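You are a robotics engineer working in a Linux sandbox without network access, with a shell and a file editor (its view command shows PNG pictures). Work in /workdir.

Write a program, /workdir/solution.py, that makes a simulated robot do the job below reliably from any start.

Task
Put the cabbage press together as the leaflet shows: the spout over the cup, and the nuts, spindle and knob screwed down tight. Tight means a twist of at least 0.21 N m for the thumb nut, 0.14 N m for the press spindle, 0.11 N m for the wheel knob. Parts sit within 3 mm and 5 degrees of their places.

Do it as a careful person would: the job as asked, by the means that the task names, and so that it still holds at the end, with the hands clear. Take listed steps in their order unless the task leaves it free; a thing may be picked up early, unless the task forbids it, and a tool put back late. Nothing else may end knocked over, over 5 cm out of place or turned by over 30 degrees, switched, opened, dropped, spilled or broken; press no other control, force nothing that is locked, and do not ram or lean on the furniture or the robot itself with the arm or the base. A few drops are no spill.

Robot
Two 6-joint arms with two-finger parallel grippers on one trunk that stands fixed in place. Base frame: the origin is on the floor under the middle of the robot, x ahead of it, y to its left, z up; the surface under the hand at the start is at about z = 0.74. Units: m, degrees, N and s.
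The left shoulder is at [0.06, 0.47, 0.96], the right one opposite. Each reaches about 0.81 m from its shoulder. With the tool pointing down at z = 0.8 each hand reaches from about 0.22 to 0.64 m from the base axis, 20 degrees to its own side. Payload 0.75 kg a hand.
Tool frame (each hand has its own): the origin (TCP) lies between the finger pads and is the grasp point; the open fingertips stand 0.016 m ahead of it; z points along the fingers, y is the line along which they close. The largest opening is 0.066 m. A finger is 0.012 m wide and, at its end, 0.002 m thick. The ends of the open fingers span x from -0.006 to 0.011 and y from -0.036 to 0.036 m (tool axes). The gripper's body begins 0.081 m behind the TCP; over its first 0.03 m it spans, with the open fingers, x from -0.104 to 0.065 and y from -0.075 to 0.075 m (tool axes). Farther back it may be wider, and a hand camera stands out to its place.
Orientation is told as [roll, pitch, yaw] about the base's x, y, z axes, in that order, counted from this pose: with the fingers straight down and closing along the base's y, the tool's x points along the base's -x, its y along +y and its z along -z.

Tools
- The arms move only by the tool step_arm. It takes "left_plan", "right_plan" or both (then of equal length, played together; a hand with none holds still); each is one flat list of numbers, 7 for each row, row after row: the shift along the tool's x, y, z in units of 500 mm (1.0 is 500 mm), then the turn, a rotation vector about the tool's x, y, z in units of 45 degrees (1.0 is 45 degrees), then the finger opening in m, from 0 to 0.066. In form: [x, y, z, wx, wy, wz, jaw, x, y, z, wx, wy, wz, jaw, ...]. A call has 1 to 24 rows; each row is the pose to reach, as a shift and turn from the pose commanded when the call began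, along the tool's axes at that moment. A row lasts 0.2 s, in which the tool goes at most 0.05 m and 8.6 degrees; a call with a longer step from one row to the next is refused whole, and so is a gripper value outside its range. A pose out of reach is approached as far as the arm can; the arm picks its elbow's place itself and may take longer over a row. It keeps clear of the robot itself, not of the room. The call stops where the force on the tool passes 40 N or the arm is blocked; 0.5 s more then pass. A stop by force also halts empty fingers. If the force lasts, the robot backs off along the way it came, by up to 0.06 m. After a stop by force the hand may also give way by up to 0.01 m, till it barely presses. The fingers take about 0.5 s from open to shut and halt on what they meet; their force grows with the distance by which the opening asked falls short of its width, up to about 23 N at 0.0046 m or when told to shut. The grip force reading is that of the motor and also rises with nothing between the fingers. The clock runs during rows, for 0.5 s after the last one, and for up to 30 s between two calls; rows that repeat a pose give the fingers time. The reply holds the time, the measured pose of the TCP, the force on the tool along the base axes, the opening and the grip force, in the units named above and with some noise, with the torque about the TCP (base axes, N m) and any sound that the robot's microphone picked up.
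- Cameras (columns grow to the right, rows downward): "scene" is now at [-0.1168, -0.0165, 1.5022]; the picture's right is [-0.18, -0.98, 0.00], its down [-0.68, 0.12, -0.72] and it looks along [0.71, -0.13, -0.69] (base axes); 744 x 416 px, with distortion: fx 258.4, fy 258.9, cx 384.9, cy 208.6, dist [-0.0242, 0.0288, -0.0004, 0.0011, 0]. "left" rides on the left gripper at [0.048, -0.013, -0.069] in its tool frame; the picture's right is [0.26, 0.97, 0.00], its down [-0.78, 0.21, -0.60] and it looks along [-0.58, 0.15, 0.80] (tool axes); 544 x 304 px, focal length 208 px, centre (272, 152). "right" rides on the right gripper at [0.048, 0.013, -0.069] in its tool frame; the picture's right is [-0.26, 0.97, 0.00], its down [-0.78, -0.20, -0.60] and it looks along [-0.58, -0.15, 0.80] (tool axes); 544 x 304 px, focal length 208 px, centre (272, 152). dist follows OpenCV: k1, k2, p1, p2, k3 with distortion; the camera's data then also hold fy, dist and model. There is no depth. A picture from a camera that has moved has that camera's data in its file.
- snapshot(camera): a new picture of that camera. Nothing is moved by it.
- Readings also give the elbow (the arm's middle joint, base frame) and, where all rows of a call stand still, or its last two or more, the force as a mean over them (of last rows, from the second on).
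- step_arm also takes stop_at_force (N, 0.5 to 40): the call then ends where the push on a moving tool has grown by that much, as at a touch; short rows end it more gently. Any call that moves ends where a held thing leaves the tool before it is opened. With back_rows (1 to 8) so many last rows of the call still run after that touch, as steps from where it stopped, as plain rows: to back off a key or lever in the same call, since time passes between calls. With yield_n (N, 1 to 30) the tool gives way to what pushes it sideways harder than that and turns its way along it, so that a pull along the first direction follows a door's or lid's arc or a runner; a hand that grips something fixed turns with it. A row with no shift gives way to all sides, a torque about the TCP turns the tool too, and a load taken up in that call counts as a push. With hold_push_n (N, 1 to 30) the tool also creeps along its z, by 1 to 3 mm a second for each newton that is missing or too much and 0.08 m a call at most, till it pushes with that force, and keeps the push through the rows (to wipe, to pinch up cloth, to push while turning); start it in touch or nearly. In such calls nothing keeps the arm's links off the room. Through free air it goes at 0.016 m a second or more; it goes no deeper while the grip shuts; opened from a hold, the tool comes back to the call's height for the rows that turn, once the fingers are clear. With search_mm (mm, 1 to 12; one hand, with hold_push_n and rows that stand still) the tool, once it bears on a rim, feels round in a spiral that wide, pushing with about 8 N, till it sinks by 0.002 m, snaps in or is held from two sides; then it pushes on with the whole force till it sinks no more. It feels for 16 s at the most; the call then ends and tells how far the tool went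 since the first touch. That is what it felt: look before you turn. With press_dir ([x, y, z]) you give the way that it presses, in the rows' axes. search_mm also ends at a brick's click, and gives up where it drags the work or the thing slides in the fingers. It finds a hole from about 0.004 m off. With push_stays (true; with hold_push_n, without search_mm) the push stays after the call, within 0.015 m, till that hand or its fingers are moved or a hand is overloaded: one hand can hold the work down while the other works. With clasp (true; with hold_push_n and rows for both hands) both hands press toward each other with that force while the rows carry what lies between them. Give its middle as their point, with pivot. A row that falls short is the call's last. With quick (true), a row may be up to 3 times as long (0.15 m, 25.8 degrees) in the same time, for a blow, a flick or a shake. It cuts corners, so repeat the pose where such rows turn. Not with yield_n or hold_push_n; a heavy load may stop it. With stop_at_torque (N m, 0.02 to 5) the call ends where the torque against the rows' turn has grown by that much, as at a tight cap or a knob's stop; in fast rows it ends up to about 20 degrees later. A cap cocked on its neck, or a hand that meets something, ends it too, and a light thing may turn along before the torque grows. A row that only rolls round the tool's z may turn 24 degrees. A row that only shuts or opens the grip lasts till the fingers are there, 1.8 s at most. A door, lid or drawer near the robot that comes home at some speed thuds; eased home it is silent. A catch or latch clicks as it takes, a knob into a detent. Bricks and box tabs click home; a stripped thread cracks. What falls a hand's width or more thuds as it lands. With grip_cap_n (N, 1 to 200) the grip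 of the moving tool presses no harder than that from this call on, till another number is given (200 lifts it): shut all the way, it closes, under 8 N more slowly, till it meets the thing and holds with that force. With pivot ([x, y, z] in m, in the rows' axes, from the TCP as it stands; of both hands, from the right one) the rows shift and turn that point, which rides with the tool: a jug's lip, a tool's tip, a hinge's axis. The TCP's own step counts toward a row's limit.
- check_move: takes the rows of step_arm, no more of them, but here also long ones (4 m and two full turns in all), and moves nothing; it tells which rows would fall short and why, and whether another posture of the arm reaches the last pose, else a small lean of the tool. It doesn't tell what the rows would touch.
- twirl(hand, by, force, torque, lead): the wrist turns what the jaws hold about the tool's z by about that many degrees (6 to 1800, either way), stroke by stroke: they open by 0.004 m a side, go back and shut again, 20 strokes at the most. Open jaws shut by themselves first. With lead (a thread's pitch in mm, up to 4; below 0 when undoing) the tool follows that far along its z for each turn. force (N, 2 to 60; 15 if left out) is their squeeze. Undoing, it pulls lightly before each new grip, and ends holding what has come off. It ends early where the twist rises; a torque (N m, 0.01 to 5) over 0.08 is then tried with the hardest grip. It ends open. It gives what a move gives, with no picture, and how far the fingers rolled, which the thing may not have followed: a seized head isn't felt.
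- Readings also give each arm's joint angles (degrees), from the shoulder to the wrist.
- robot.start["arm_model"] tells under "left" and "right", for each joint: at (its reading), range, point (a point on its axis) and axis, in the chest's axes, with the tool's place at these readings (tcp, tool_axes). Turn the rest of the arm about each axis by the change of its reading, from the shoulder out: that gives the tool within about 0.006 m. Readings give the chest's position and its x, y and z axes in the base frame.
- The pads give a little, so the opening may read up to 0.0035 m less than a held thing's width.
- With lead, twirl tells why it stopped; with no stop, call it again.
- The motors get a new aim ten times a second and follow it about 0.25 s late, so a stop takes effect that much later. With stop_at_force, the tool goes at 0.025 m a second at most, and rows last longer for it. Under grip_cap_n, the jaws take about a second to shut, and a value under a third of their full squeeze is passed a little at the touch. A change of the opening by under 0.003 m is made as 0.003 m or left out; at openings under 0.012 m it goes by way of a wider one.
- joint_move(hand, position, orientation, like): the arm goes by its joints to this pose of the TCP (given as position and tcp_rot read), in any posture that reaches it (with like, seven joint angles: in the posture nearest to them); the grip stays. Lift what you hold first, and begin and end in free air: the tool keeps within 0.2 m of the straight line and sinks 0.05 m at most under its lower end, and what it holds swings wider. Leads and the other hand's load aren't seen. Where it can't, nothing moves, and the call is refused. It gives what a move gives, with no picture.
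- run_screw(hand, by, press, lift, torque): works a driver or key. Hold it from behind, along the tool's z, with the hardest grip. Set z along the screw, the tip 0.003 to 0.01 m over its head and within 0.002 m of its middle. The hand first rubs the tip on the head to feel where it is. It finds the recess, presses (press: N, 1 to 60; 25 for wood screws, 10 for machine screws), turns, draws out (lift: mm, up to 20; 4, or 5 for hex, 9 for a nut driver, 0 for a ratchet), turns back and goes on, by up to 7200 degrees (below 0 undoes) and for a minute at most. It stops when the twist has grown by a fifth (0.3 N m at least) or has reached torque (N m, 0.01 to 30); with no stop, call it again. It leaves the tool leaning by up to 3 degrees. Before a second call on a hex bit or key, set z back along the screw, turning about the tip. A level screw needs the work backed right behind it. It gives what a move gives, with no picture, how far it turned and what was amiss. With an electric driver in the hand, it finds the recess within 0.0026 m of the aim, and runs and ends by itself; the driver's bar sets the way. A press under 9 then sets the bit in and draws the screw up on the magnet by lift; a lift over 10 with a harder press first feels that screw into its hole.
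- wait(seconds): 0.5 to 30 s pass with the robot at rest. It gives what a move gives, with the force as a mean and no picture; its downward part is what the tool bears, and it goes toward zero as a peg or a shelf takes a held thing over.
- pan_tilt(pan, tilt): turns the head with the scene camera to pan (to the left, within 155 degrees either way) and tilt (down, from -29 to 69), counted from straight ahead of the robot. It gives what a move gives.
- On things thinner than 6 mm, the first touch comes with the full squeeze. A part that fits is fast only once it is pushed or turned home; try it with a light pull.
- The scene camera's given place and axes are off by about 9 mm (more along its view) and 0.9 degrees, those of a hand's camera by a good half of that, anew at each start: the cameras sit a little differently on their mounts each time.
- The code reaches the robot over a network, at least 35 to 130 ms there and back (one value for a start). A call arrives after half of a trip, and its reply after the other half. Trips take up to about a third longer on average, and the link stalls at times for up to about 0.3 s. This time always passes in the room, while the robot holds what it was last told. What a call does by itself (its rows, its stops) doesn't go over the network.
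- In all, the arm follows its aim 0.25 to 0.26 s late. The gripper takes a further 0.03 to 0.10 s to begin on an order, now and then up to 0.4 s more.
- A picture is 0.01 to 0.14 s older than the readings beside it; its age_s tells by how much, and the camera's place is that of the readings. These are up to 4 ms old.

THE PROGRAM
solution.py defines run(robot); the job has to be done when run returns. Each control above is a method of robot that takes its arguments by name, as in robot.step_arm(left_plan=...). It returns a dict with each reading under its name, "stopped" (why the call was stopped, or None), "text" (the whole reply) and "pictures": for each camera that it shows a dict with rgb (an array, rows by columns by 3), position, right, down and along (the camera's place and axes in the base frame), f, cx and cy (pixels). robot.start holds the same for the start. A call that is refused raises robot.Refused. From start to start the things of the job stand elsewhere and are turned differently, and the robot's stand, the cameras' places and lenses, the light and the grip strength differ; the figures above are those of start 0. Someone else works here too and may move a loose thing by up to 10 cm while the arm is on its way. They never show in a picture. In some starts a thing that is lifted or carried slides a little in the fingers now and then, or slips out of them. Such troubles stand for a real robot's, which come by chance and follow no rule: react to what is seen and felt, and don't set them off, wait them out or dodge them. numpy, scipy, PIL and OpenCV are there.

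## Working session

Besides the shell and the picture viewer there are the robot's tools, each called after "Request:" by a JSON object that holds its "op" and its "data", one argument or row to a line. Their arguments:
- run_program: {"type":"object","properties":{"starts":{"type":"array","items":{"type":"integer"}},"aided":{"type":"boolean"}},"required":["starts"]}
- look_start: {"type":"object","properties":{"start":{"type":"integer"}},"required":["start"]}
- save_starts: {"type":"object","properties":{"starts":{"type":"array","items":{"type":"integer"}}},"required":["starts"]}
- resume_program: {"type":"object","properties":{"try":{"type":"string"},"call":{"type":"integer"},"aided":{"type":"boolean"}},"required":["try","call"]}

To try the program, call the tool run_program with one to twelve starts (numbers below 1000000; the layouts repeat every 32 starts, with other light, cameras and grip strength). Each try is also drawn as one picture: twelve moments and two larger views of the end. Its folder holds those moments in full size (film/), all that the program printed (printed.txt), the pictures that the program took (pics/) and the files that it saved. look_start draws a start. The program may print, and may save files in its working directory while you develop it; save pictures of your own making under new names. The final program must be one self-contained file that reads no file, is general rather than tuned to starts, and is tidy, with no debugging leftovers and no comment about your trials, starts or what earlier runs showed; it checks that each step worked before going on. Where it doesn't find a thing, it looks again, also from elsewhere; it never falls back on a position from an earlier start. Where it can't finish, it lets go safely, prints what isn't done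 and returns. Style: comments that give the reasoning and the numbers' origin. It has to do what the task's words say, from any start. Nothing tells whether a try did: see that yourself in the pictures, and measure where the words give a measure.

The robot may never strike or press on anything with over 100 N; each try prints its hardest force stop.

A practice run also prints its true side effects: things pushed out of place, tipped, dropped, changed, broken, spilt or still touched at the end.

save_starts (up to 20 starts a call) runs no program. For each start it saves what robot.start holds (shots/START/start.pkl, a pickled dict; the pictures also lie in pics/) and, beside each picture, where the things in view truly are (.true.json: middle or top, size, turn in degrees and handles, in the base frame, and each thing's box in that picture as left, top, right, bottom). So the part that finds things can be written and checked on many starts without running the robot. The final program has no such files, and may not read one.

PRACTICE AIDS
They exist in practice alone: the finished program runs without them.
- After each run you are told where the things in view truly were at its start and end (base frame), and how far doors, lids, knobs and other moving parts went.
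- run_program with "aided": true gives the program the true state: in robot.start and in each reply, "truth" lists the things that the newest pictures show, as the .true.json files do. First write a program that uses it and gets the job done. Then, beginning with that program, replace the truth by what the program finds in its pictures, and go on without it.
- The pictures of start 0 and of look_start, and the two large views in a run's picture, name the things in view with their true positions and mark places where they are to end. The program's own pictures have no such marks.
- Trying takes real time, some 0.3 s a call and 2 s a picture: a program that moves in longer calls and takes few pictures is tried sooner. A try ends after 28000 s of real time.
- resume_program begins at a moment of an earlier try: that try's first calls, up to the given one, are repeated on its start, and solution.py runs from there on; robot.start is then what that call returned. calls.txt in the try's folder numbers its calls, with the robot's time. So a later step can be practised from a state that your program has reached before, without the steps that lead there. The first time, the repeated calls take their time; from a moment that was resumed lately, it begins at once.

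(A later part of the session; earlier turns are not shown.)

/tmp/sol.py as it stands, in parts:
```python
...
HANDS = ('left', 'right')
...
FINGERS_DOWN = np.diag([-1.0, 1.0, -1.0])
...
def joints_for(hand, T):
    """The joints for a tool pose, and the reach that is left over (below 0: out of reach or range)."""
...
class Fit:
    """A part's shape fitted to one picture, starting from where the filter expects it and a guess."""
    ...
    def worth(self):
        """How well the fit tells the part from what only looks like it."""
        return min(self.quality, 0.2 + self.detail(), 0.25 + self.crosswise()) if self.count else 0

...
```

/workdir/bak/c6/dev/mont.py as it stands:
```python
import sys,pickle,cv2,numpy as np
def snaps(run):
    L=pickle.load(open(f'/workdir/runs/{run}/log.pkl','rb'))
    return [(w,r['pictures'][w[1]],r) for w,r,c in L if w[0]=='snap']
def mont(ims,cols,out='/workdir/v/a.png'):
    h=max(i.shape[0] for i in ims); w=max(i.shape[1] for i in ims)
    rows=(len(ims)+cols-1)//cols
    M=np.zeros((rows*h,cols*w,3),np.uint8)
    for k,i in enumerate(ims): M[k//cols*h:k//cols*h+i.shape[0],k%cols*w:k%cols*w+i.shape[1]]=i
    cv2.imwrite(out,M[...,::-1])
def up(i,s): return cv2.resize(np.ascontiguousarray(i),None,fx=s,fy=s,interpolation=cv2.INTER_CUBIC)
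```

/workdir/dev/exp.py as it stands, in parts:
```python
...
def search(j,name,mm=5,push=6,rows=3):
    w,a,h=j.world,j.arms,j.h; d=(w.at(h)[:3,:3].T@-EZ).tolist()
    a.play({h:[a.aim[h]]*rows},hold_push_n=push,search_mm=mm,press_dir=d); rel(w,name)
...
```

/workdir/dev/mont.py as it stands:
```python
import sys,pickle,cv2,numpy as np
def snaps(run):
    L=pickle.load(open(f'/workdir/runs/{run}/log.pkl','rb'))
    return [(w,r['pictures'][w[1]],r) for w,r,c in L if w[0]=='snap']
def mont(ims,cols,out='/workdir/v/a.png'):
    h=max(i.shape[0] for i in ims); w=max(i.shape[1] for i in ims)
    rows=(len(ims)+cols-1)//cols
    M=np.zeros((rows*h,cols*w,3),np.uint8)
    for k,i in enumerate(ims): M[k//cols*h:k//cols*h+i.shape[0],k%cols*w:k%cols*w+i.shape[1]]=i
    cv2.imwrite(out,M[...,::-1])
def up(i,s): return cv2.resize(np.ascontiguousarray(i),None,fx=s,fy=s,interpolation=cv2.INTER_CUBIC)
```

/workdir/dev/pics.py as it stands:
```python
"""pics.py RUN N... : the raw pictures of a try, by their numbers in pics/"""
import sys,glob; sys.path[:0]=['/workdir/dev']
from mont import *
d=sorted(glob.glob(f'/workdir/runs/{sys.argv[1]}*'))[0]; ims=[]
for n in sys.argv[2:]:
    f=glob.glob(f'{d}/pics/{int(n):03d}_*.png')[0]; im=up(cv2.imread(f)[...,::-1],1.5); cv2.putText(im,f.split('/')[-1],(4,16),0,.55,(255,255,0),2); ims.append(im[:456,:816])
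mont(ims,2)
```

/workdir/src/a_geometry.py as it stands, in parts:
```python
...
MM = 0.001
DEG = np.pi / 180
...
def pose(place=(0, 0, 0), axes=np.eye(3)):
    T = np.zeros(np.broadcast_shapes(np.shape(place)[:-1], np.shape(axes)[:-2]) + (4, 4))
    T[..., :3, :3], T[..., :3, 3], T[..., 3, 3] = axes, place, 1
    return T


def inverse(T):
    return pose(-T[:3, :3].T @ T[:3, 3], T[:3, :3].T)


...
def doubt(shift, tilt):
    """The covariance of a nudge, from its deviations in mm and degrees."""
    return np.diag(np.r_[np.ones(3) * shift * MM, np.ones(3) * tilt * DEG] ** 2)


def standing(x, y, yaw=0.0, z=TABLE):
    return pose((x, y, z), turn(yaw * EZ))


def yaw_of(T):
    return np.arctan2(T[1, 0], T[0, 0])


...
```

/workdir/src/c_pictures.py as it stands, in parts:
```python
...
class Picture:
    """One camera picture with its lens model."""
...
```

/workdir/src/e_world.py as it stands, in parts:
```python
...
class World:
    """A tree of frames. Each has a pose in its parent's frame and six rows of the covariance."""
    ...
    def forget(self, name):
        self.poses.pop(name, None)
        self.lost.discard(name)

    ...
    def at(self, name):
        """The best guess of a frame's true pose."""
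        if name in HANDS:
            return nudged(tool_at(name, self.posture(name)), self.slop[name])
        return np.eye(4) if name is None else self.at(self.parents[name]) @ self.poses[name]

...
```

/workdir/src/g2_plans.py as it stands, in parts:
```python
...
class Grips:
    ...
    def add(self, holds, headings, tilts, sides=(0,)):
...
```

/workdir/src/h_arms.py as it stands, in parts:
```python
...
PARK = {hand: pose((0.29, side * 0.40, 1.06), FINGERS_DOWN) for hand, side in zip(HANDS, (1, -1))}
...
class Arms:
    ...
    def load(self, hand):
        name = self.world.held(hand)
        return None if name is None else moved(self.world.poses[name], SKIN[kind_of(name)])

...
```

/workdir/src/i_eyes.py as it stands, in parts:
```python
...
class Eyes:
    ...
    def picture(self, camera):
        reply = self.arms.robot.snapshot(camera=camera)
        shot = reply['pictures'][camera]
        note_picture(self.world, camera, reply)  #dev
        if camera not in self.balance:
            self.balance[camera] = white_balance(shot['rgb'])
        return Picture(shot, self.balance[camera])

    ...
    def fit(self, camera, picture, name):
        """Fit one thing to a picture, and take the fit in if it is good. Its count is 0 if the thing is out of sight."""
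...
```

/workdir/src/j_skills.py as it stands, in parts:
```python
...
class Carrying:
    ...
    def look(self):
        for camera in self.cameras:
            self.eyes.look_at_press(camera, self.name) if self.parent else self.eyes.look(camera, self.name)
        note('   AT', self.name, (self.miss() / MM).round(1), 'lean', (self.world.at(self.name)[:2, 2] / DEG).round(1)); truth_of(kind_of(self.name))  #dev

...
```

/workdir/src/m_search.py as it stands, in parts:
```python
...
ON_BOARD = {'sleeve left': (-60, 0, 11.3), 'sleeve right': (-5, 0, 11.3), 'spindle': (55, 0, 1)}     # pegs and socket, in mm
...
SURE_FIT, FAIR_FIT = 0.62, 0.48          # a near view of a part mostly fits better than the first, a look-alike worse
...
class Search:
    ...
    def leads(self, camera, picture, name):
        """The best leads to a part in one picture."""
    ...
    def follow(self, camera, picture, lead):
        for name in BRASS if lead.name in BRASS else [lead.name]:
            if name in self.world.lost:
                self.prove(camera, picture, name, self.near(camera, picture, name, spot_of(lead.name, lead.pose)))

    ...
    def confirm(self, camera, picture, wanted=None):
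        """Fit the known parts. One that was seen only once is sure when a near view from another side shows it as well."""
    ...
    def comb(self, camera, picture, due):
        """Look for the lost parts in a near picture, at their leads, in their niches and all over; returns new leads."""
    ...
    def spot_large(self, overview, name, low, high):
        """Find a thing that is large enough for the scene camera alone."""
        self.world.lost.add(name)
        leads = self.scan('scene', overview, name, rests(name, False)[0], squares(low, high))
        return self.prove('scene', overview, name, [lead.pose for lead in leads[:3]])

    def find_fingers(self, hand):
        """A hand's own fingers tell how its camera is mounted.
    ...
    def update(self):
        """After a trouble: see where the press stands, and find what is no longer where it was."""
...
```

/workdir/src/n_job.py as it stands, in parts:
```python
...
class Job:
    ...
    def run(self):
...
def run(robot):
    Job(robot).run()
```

```bash
cd /workdir/dev; export OMP_NUM_THREADS=1 OPENBLAS_NUM_THREADS=1; cat > replay.py <<'EOF'
"""rebuilds a world from the raw pictures of a try without logs"""
import sys,glob,json; sys.path[:0]=['/workdir/dev','/workdir/src']
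from rec import *
from n_job import *
from types import SimpleNamespace as NS
class Replay:
    def __init__(s,run):
        s.d=sorted(glob.glob(f'/workdir/runs/{run}*'))[0]; st=pickle.load(open('/workdir/shots/16/start.pkl','rb'))
        s.w=World(st); s.mount={h:s.w.poses[h+' camera'].copy() for h in HANDS}; s.arms=NS(world=s.w,grip=s.grip,robot=NS(snapshot=s.snap)); s.eyes=Eyes(s.arms); s.search=Search(s.arms,s.eyes); s.queue=[]
        for h in HANDS: s.w.joints[h]=joints_for(h,PARK[h])[0]
    def grip(s,h,o): s.w.opening[h]=o
    def snap(s,camera=None):
        f=glob.glob(f'{s.d}/pics/{s.queue.pop(0):03d}_*.png')[0]; cam=f.split('_')[-1][:-4]; shot=json.load(open(f[:-3]+'json')); shot['rgb']=cv2.imread(f)[...,::-1].copy(); s.cam=cam
        if cam in HANDS:
            T=Picture(shot).told@inverse(s.mount[cam]); r={}
            for h in HANDS:
                P=T if h==cam else PARK[h]; r[h+'_position']=P[:3,3]; r[h+'_tcp_rot']=Rotation.from_matrix(P[:3,:3]@FINGERS_DOWN.T).as_euler('xyz',degrees=True); r[h+'_gripper_width']=s.w.opening[h]
            s.w.update(r)
        return dict(pictures={cam:shot})
    def pic(s,n):
        cam=glob.glob(f'{s.d}/pics/{n:03d}_*.png')[0].split('_')[-1][:-4]; s.queue=[n]; return cam,s.eyes.picture(cam)
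    def calibrate(s,scene,left,right):
        cam,ov=s.pic(scene); s.w.add('scene camera',ov.told,doubt(9,0.9)); s.search.spot_large(ov,'base',*s.search.area); x,y=s.w.at('base')[:2,3]
        s.search.spot_large(ov,'leaflet',(x+0.08,y-0.2),(x+0.3,y+0.2))
        for h,ns in (('left',left),('right',right)):
            s.queue=list(ns[:3]); s.search.find_fingers(h); s.queue=list(ns[3:])
            for _ in ns[3:]: s.eyes.look(h,'base',h)
        s.search.area=(0.24,y-0.44),(min(x+0.28,0.78),y+0.47)
EOF
cat > /tmp/t272.py <<'EOF'
from replay import *
R=Replay('066_start272'); S['quiet']=True
R.calibrate(11,[15,17,19,20,23,26,28,30],[34,36,38,39,44,46,49,51])
w=R.w; print(w.at('base')[:3,3], np.degrees(w.offsets['left']).round(1))
pickle.dump(w,open('/tmp/w272.pkl','wb')); pickle.dump(R.eyes.balance,open('/tmp/b272.pkl','wb'))
s=R.search; s.tumbled=True; s.bar=SURE_FIT
w.forget('base'); w.add('basket',standing(0.561,0.264),doubt(3,1)); w.lost={'pan'}; s.last={'pan':standing(0.385,0.24)}; w.add('pan',standing(0.385,0.24),doubt(3,1))
S['quiet']=False
for n in (164,166,168,170):
    cam,p=R.pic(n); print('PIC',n)
    R.eyes.fit(cam,p,'basket')
    L=s.leads(cam,p,'pan'); print([(round(float(l.score),2),l.pose[:2,3].round(3)) for l in L])
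    for l in L[:2]:
        s.follow(cam,p,l); print('found' if 'pan' not in w.lost else 'no', w.at('pan')[:3,3]); w.lost={'pan'}
EOF
python3 -c "import sys; sys.path.insert(0,'.'); exec(open('/tmp/t272.py').read())" 2>&1 | cut -c1-200
```

```text
Traceback (most recent call last):
  File "<string>", line 1, in <module>
    import sys; sys.path.insert(0,'.'); exec(open('/tmp/t272.py').read())
                                        ~~~~^^^^^^^^^^^^^^^^^^^^^^^^^^^^^
  File "<string>", line 12, in <module>
  File "/workdir/src/m_search.py", line 217, in leads
    leads = (lead for lead in self.scan(camera, picture, name, poses, spots) if self.shown(camera, picture, name, lead.pose) > 0.25)
                              ~~~~~~~~~^^^^^^^^^^^^^^^^^^^^^^^^^^^^^^^^^^^^^
  File "/workdir/src/m_search.py", line 158, in scan
    leads = [lead._replace(score=lead.score * self.odds(*lead[1:])) for lead in distinct if self.plausible(*lead[1:])]
                                                                                            ~~~~~~~~~~~~~~^^^^^^^^^^^
  File "/workdir/src/m_search.py", line 95, in plausible
    return self.vacant(name, T) or self.may_perch(name) and self.clash(name, T, True) < 0.3 and self.vacant(name, shifted(T, 0.02 * EZ))
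           ~~~~~~~~~~~^^^^^^^^^
  File "/workdir/src/m_search.py", line 88, in vacant
    return bool((within or moved_off) and not double and self.clash(name, T, self.in_niche(name, T)) < 0.16)
                                                                             ~~~~~~~~~~~~~^^^^^^^^^
  File "/workdir/src/m_search.py", line 71, in in_niche
    return lean_of(T) < 20 * DEG and any(size((T - niche)[:3, 3]) < 0.01 for niche in self.niches(name))
                                                                                      ~~~~~~~~~~~^^^^^^
  File "/workdir/src/m_search.py", line 65, in niches
    seat, deepest = seats(name, world.at('base'))[0], THREADS[kind].length if kind in THREADS else 0
                                ~~~~~~~~^^^^^^^^
  File "/workdir/src/e_world.py", line 71, in at
    return np.eye(4) if name is None else self.at(self.parents[name]) @ self.poses[name]
                                                                        ~~~~~~~~~~^^^^^^
KeyError: 'base'
[0.489 0.007 0.74 ] [-0.6  0.5 -0.4  1.4  0.9 -3.8]
      #18 picture left
PIC 164
        fit basket: ok  q=0.79 n=72 sur=3 step=[ 0.2 -5.8 -1.1 -0.  -0.3 -0.2]
```

```bash
cd /workdir/dev; export OMP_NUM_THREADS=1 OPENBLAS_NUM_THREADS=1; cat > /tmp/t272.py <<'EOF'
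from replay import *
R=Replay('066_start272'); S['quiet']=True
R.calibrate(11,[15,17,19,20,23,26,28,30],[34,36,38,39,44,46,49,51])
w=R.w
s=R.search; s.tumbled=True; s.bar=SURE_FIT
cam,ov=R.pic(162); s.spot_large(ov,'base',*s.area); print(w.at('base')[:3,3])
w.add('basket',standing(0.561,0.264),doubt(3,1)); w.lost={'pan'}; s.last={'pan':standing(0.385,0.24)}; w.add('pan',standing(0.385,0.24),doubt(3,1))
w.add('board',standing(0.593,-0.252,-84*DEG),doubt(3,1))
for nm in ('sleeve left','sleeve right'): w.add(nm,w.at('board')@pose(np.multiply(ON_BOARD[nm],MM)),doubt(2,0.5)); print(w.at(nm)[:3,3])
S['quiet']=False
for nm in ('basket','board','sleeve left','sleeve right'): R.eyes.fit(cam,ov,nm)
print([(round(float(l.score),2),l.pose[:2,3].round(3)) for l in s.leads(cam,ov,'pan')])
for n in (164,166,168,170,173):
    cam,p=R.pic(n); print('PIC',n)
    R.eyes.fit(cam,p,'basket')
    L=s.leads(cam,p,'pan'); print([(round(float(l.score),2),l.pose[:2,3].round(3)) for l in L])
    for l in L[:2]:
        s.follow(cam,p,l); print('found' if 'pan' not in w.lost else 'no', w.at('pan')[:3,3]); w.lost={'pan'}
EOF
python3 -c "import sys; sys.path.insert(0,'.'); exec(open('/tmp/t272.py').read())" 2>&1 | cut -c1-200;  python3 pics.py 066_start272 162 170 173 175 177 179
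```

```text
[ 0.409 -0.017  0.74 ]
[ 0.587 -0.192  0.751]
[ 0.592 -0.247  0.751]
        fit basket: ok  q=0.75 n=74 sur=1 step=[-1.9 -1.9 -2.6  0.   0.3  0. ]
        fit board: ok  q=0.89 n=46 sur=5 step=[-6.2 -4.2 -2.1  0.1 -0.1 -0.5]
        fit sleeve left: out of sight
        fit sleeve right: out of sight
[(0.47, array([0.424, 0.282])), (0.31, array([0.407, 0.26 ])), (0.26, array([0.436, 0.26 ]))]
      #19 picture left
PIC 164
        fit basket: NO  q=0.47 n=77 sur=1 step=[ 0.7 -1.3  0.1 -0.1  0.1 -0.1]
        fit basket: ok  q=0.80 n=72 sur=1 step=[ 3.  -4.3  1.  -0.1 -0.5 -0. ]
[(0.6, array([0.426, 0.285])), (0.3, array([0.44 , 0.263])), (0.24, array([0.54, 0.26]))]
        prove pan: q=0.88 d=0.63 c=0.82 n=262 ev=113 [0.423 0.284 0.755] 169 lean 0 x 0.77  
found [0.433 0.282 0.739]
        prove pan: q=0.89 d=0.65 c=0.81 n=262 ev=115 [0.423 0.284 0.756] 169 lean 0 x 0.78  
found [0.433 0.282 0.74 ]
      #20 picture left
PIC 166
        fit basket: ok  q=0.59 n=137 sur=4 step=[-0.8  0.1 -1.   0.9  0.6  0.2]
[(0.54, array([0.428, 0.288])), (0.18, array([0.481, 0.186])), (0.17, array([0.486, 0.374]))]
        prove pan: q=0.92 d=0.88 c=0.77 n=271 ev=121 [0.444 0.282 0.756] -15 lean 0 x 0.85  
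found [0.433 0.285 0.74 ]
no [0.472 0.187 0.741]
      #21 picture left
PIC 168
        fit basket: ok  q=0.82 n=150 sur=3 step=[-0.8  0.9  0.7 -0.4 -0.4  0.4]
[(0.65, array([0.424, 0.288])), (0.64, array([0.497, 0.153])), (0.57, array([0.497, 0.131]))]
no [0.433 0.282 0.739]
no [0.433 0.282 0.739]
      #22 picture left
PIC 170
        fit basket: ok  q=0.80 n=145 sur=3 step=[-1.  -0.2 -0.  -0.4 -0.1  0.4]
[(0.57, array([0.423, 0.287])), (0.28, array([0.375, 0.183])), (0.24, array([0.433, 0.253]))]
no [0.433 0.282 0.74 ]
no [0.384 0.178 0.74 ]
      #23 picture left
PIC 173
        fit basket: ok  q=0.79 n=76 sur=1 step=[-0.9  0.4 -0.5 -0.1  0.   0.2]
[(0.58, array([0.426, 0.285])), (0.35, array([0.44 , 0.263])), (0.25, array([0.544, 0.26 ]))]
        prove pan: q=0.88 d=0.53 c=0.84 n=248 ev=106 [0.423 0.284 0.756] 171 lean 0 x 0.78  
no [0.434 0.282 0.74 ]
        prove pan: q=0.88 d=0.50 c=0.84 n=248 ev=106 [0.423 0.284 0.756] 172 lean 0 x 0.78  
no [0.434 0.282 0.74 ]
```

```bash
cd /workdir/dev; export OMP_NUM_THREADS=1 OPENBLAS_NUM_THREADS=1; cat > /tmp/t272.py <<'EOF'
from replay import *
R=Replay('066_start272'); S['quiet']=True
R.calibrate(11,[15,17,19,20,23,26,28,30],[34,36,38,39,44,46,49,51])
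w=R.w
s=R.search; s.tumbled=True; s.bar=SURE_FIT
cam,ov=R.pic(162); s.spot_large(ov,'base',*s.area); print(w.at('base')[:3,3])
w.add('basket',standing(0.561,0.264),doubt(3,1)); w.lost={'pan'}; s.last={'pan':standing(0.385,0.24)}; w.add('pan',standing(0.385,0.24),doubt(3,1))
w.add('board',standing(0.593,-0.252,-84*DEG),doubt(3,1))
for nm in ('sleeve left','sleeve right'): w.add(nm,w.at('board')@pose(np.multiply(ON_BOARD[nm],MM)),doubt(2,0.5))
S['quiet']=False
nums=sorted(int(f.split('/')[-1][:3]) for f in glob.glob(R.d+'/pics/*.png'))
for n in [n for n in nums if 164<=n<=203]:
    cam,p=R.pic(n); print('PIC',n,cam,list(s.unsure),w.lost)
    s.confirm(cam,p,'pan'); s.comb(cam,p,[])
    if 'pan' not in w.lost: print('   pan',w.at('pan')[:3,3],round(yaw_of(w.at('pan'))/DEG), 'worth', round(float(Fit(w,cam+' camera',p,'pan').run().worth()),2))
    if 'pan' not in w.lost and not s.unsure: w.lost={'pan'}
EOF
python3 -c "import sys; sys.path.insert(0,'.'); exec(open('/tmp/t272.py').read())" 2>&1 | grep -v "fit b\|fit sl\|picture" | cut -c1-200;  python3 pics.py 066_start272 170 173 175 177 504 507 511 513
```

```text
[ 0.409 -0.017  0.74 ]
PIC 164 left [] {'pan'}
        prove pan: q=0.89 d=0.65 c=0.82 n=262 ev=114 [0.422 0.285 0.756] 169 lean 0 x 0.78  
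   pan [0.433 0.283 0.739] 169 worth 0.66
PIC 166 left ['pan'] set()
        fit pan: ok  q=0.88 n=262 sur=11 step=[ 0.6  1.9 -0.1  0.  -0.1 -0.1]
   pan [0.432 0.284 0.739] 169 worth 0.2
PIC 168 left ['pan'] set()
        fit pan: ok  q=0.87 n=277 sur=1 step=[-0.   0.3 -0.1  0.1  0.1 -0. ]
   pan [0.432 0.284 0.739] 169 worth 0.2
PIC 170 left ['pan'] set()
        fit pan: ok  q=0.96 n=280 sur=2 step=[-0.5  0.3  0.1  0.   0.   0. ]
   pan [0.432 0.284 0.739] 169 worth 0.2
PIC 173 left ['pan'] set()
        fit pan: ok  q=0.88 n=247 sur=1 step=[ 0.3  0.3  0.1  0.  -0.   0. ]
   pan [0.432 0.284 0.739] 169 worth 0.41
PIC 175 left ['pan'] set()
        fit pan: ok  q=1.05 n=44 sur=1 step=[ 0.4  0.1 -0.1 -0.   0.1 -0.1]
   pan [0.431 0.284 0.739] 169 worth 0.2
PIC 177 left ['pan'] set()
        fit pan: ok  q=0.84 n=258 sur=0 step=[-0.   0.   0.1  0.1 -0.1 -0.1]
   SURE pan 0.76 258
   pan [0.431 0.284 0.739] 169 worth 0.76
PIC 179 left [] {'pan'}
        prove pan: q=0.92 d=0.55 c=0.77 n=258 ev=115 [0.442 0.282 0.756] -16 lean 0 x 0.85  
        prove pan: q=0.91 d=0.52 c=0.77 n=259 ev=114 [0.442 0.284 0.756] -5 lean 0 x 0.86  
PIC 181 left [] {'pan'}
        PAINTED
        prove pan: q=0.87 d=0.45 c=0.90 n=281 ev=114 [0.442 0.282 0.756] -13 lean 0 x 0.83  
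PIC 184 left [] {'pan'}
PIC 186 left [] {'pan'}
        prove pan: q=0.90 d=0.63 c=0.82 n=262 ev=115 [0.42  0.286 0.756] 169 lean 0 x 0.81  
   pan [0.431 0.284 0.739] 169 worth 0.63
PIC 188 left ['pan'] set()
        fit pan: ok  q=0.90 n=242 sur=3 step=[ 0.5  0.6 -0.1 -0.  -0.2 -0.1]
   pan [0.431 0.285 0.739] 169 worth 0.2
PIC 190 left ['pan'] set()
        fit pan: ok  q=0.84 n=275 sur=3 step=[ 0.  -0.6 -0.6  0.  -0.1  0.1]
   pan [0.431 0.285 0.739] 169 worth 0.2
PIC 192 left ['pan'] set()
        fit pan: ok  q=0.95 n=276 sur=1 step=[-0.3  0.1  0.2  0.  -0.   0. ]
   pan [0.431 0.285 0.739] 169 worth 0.2
PIC 195 left ['pan'] set()
        fit pan: ok  q=0.86 n=235 sur=1 step=[ 0.  -0.2 -0.1  0.1  0.  -0.3]
   SURE pan 0.86 235
   pan [0.431 0.285 0.739] 169 worth 0.86
PIC 197 left [] {'pan'}
        prove pan: q=0.91 d=0.45 c=0.79 n=259 ev=114 [0.442 0.284 0.756] -7 lean 0 x 0.85  
        prove pan: q=0.92 d=0.63 c=0.78 n=261 ev=116 [0.442 0.284 0.756] -4 lean 0 x 0.86  
   pan [0.431 0.285 0.739] -4 worth 0.74
PIC 199 left ['pan'] set()
        fit pan: ok  q=0.86 n=281 sur=3 step=[-0.1 -0.6 -0.5 -0.1  0.2  0.1]
   pan [0.431 0.285 0.739] -4 worth 0.35
PIC 201 left ['pan'] set()
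        fit pan: ok  q=0.95 n=281 sur=1 step=[-0.4 -0.2 -0.  -0.1  0.2  0.1]
   pan [0.431 0.285 0.739] -4 worth 0.35
PIC 203 left ['pan'] set()
        fit pan: ok  q=0.81 n=210 sur=1 step=[-0.2 -0.3  0.1  0.2 -0.   0. ]
   pan [0.431 0.285 0.739] -4 worth 0.2
```

View /workdir/v/a.png

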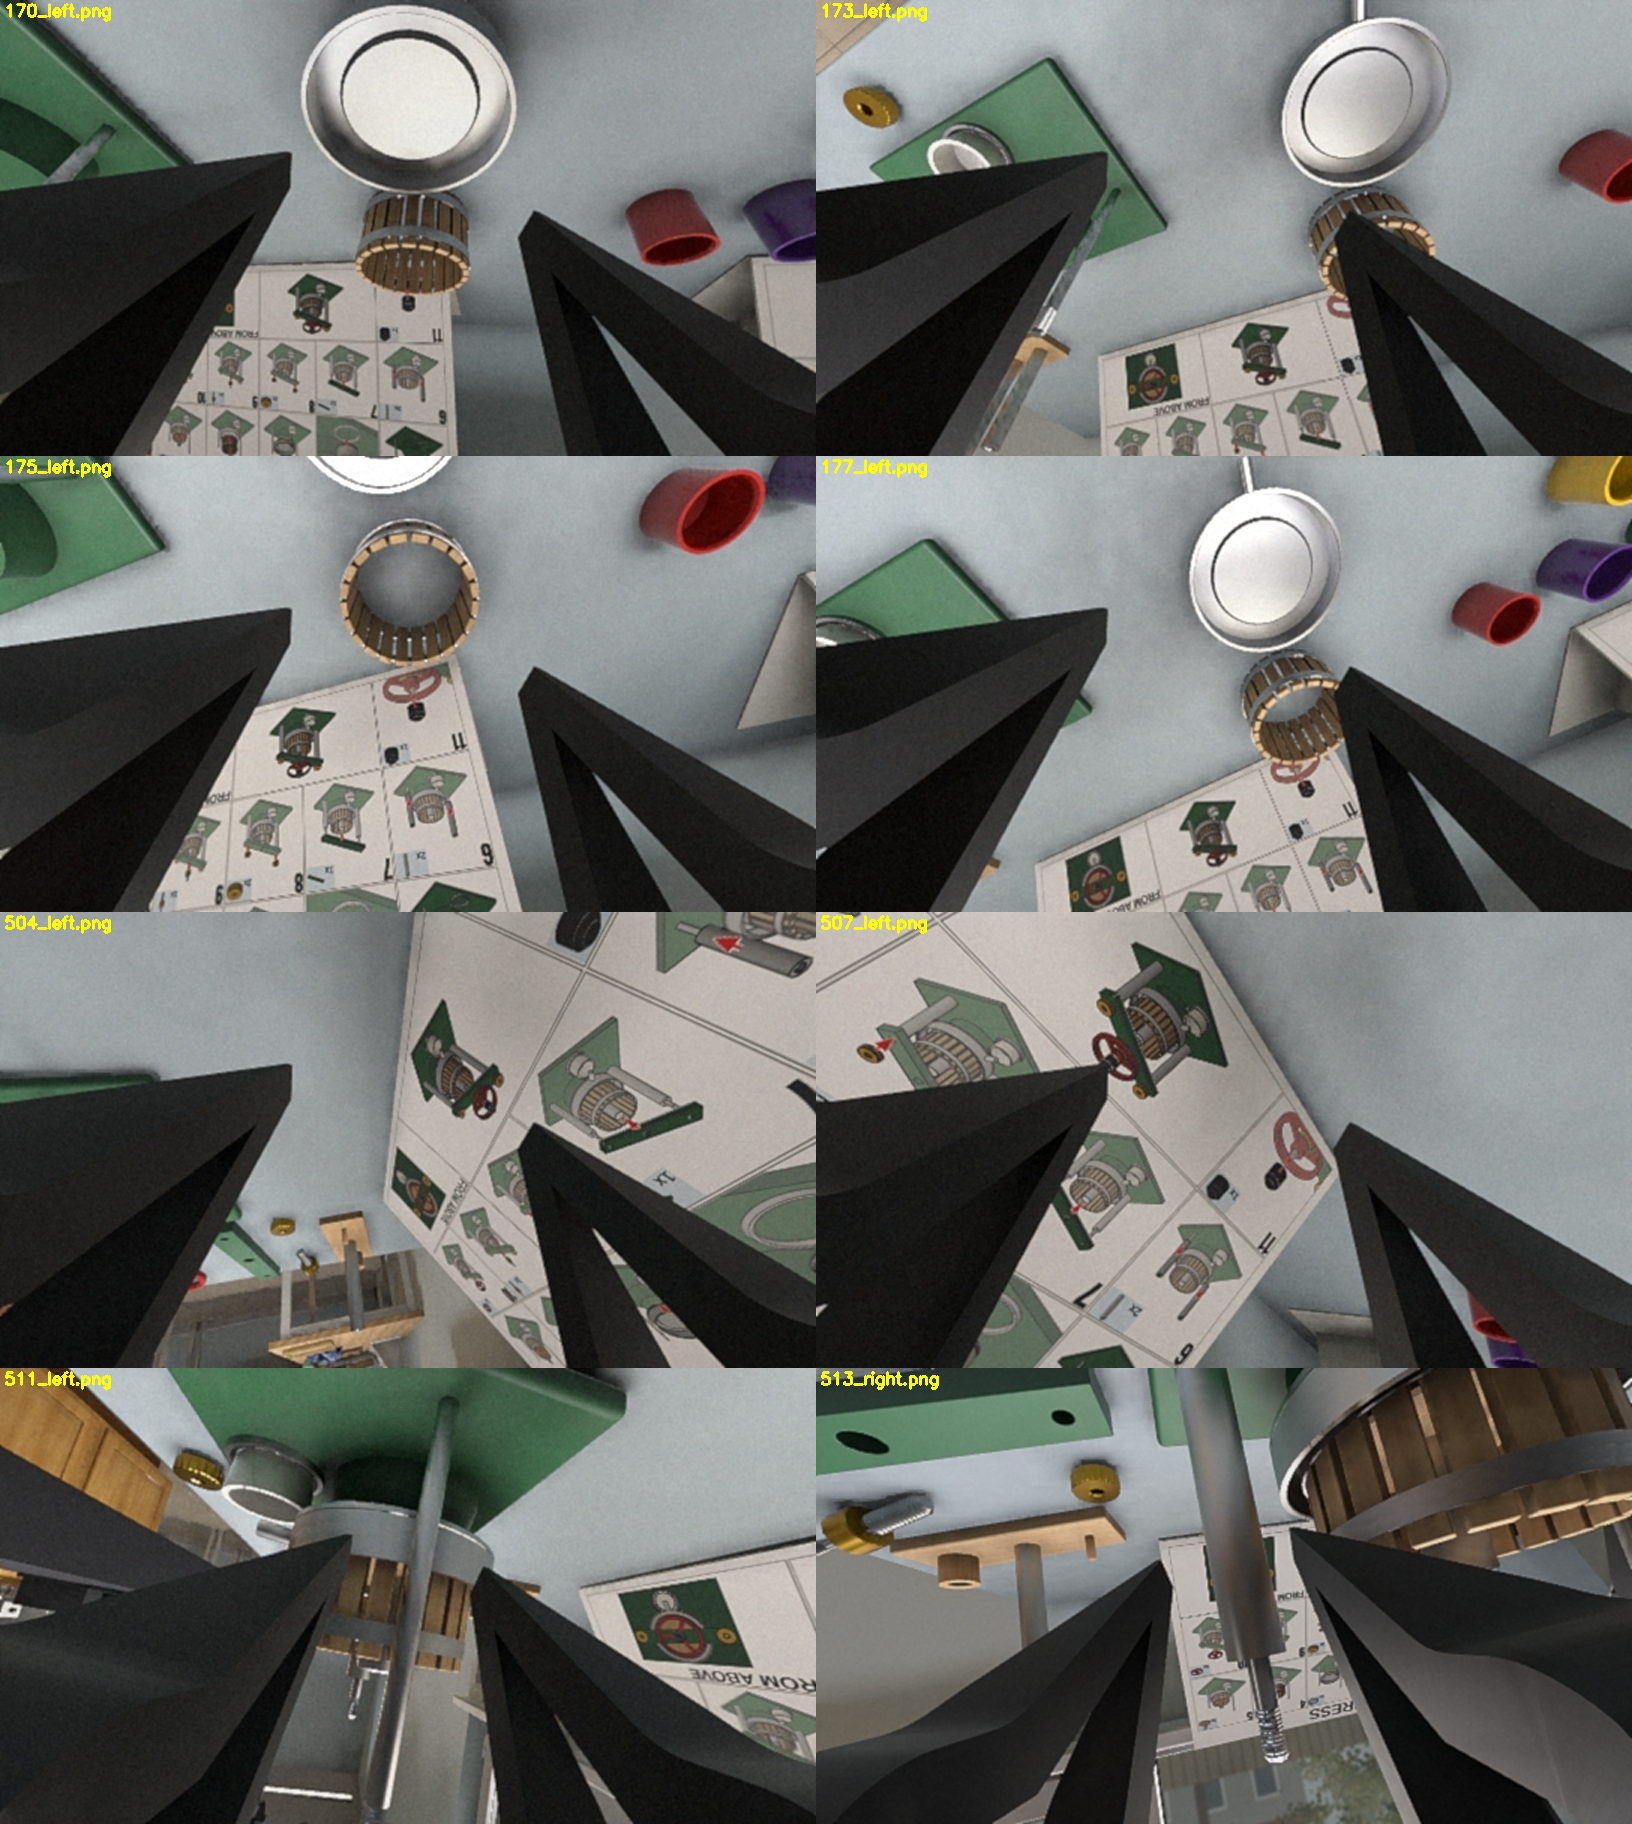

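```bash
cd /workdir/dev; export OMP_NUM_THREADS=1 OPENBLAS_NUM_THREADS=1; grep -n "def viewpoints" -A28 ../src/g2_plans.py; grep -n "^MOUTH\|^BOUND\|^MIDDLE\|^DETAIL" ../src/d_shapes.py; cat > /tmp/t272.py <<'EOF'
from replay import *
R=Replay('066_start272'); S['quiet']=True
R.calibrate(11,[15,17,19,20,23,26,28,30],[34,36,38,39,44,46,49,51])
w=R.w
s=R.search; s.tumbled=True; s.bar=SURE_FIT
cam,ov=R.pic(162); s.spot_large(ov,'base',*s.area); print(w.at('base')[:3,3], 'leaflet' in w.poses and w.at('leaflet')[:3,3])
w.add('board',standing(0.593,-0.252,-84*DEG),doubt(3,1))
w.lost={'sleeve left'}; s.last={'sleeve left':standing(0.52,0.28)}; w.add('sleeve left',standing(0.52,0.28),doubt(3,1))
S['quiet']=False
for n in (496,498,500,502,504,507):
    cam,p=R.pic(n); print('PIC',n,cam,list(s.unsure),w.lost)
    s.confirm(cam,p,'sleeve left'); s.comb(cam,p,[])
    if not w.lost: print('   at',w.at('sleeve left')[:3,3],round(yaw_of(w.at('sleeve left'))/DEG), 'worth', round(float(Fit(w,cam+' camera',p,'sleeve left').run().worth()),2))
EOF
python3 -c "import sys; sys.path.insert(0,'.'); exec(open('/tmp/t272.py').read())" 2>&1 | grep -v "fit b\|picture" | cut -c1-200; cd ../runs; grep -h "prove sleeve.*lean [6-9][0-9]\|prove sleeve.*lean 1[01][0-9]" 0[56]*/log.txt | awk '{print substr($5,3)}' | sort | awk '{b=int($1*10)/10; c[b]++} END{for(k in c) print k,c[k]}' | sort; grep -h "SURE sleeve" 0[56]*/log.txt | awk '{print $4}' | sort -n | head -30 | tr '\n' ' '
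```

```text
154:def viewpoints(world, hand, point, far, slant, heading=None):
155-    """Tool poses that show a point from about that far and that slant off the vertical, best first."""
156-    turns = np.meshgrid(heading_to(hand, point) + np.arange(-80, 81, 20) * DEG, np.arange(-40, 61, 10) * DEG,
157-                        np.array([0, -50, 50, -100, 100, -150, 150]) * DEG, far * np.array([0.85, 1, 1.2, 1.5, 1.9]))
158-    around, tilt, roll, distance = (a.ravel() for a in turns)
159-    axes, camera = aimed(around, tilt, roll), world.poses[hand + ' camera']
160-    sight = axes @ camera[:3, :3] @ unit(np.array([0, -0.38, 1]))        # above the fingers in the picture
161-    T = pose(point - distance[:, None] * sight - axes @ camera[:3, 3], axes)
162-    q = joints_for(hand, T)[0]
163-    cost = (0.5 * strain(hand, T) + ((np.arccos(-sight[:, 2]) - slant) / (20 * DEG)) ** 2 + 6 * np.log(distance / far) ** 2
164-            + 0.2 * np.abs(q - world.posture(hand)).max(1))
165-    if heading is not None:
166-        cost += (wrap(np.arctan2(sight[:, 1], sight[:, 0]) - heading) / (35 * DEG)) ** 2
167-    return T[np.argsort(cost)[:np.isfinite(cost).sum()]]
35:MOUTH = carry(SHAPES['pan'][3].frame, SHAPES['pan'][3].z1 * EZ)          # the middle of the spout's end, in m
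36:DETAIL = dict(board=1, pan=3, wheel=2, beam=1)       # from this solid on, a shape tells what its outline cannot: socket, spout, spokes, holes
92:MIDDLE = {kind: (balls[:, :3].min(0) + balls[:, :3].max(0)) / 2 for kind, balls in SKIN.items()}
93:BOUND = {kind: np.linalg.norm(balls[:, :3] - MIDDLE[kind], axis=1).max() + 8 * MM for kind, balls in SKIN.items()}
[ 0.409 -0.017  0.74 ] [0.637 0.07  0.74 ]
PIC 496 left [] {'sleeve left'}
        prove sleeve left: q=0.44 d=0.44 c=0.23 n=40 ev=2 [0.568 0.18  0.801] 0 lean 0 x 0.38  
        prove sleeve left: q=0.72 d=0.72 c=0.35 n=62 ev=12 [0.612 0.22  0.774] 74 lean 81 x 0.61 askew 
        prove sleeve left: q=0.56 d=0.55 c=0.31 n=43 ev=4 [0.622 0.197 0.75 ] 40 lean 90 x 0.3  
        prove sleeve left: q=0.50 d=0.43 c=0.32 n=38 ev=3 [0.629 0.223 0.751] 13 lean 90 x 0.18  
        prove sleeve left: q=0.77 d=0.77 c=0.29 n=59 ev=12 [0.623 0.225 0.755] 62 lean 86 x 0.58 askew 
   at [0.607 0.167 0.75 ] 63 worth 0.75
PIC 498 left ['sleeve left'] set()
        fit sleeve left: NO  q=0.36 n=58 sur=0 step=[-0.2  0.1  0.1 -0.  -0.3  0.1]
        fit sleeve left: ok  q=0.49 n=58 sur=0 step=[ 0.3  0.9  0.2  1.2 -0.4 -2.4]
   at [0.607 0.168 0.75 ] 62 worth 0.28
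PIC 500 left ['sleeve left'] set()
        fit sleeve left: NO  q=0.31 n=23 sur=0 step=[-0.  0. -0. -0.  0. -0.]
        fit sleeve left: ok  q=0.53 n=32 sur=6 step=[ 4.8 -3.7  1.6 -6.   0.1  8.8]
   at [0.612 0.165 0.752] -21 worth 0.33
PIC 502 left ['sleeve left'] set()
        fit sleeve left: ok  q=0.43 n=60 sur=0 step=[ 1.6 -0.3 -0.9  0.1  0.7  0. ]
   at [0.614 0.165 0.751] -25 worth 0.35
PIC 504 left ['sleeve left'] set()
        fit sleeve left: out of sight
        fit sleeve left: ok  q=0.75 n=31 sur=8 step=[12.4 -8.2 -1.6  2.7 -0.5  8.2]
   at [0.625 0.157 0.749] 56 worth 0.26
PIC 507 left ['sleeve left'] set()
        fit sleeve left: ok  q=0.76 n=74 sur=2 step=[-0.4 -0.7 -1.9 -2.2  0.6  0. ]
   at [0.626 0.157 0.747] 12 worth 0.34
0.4 13
0.5 7
0.6 3
0.7 1
0.9 1
0.45 0.48 0.52 0.53 0.54 0.57 0.59 0.61 0.64 0.68 0.68 0.68 0.71 0.72 0.74 0.78 0.78 0.79 0.79 0.79 0.79 0.8 0.81 0.82 0.83 0.85 0.86 0.87 0.88 0.88 
```

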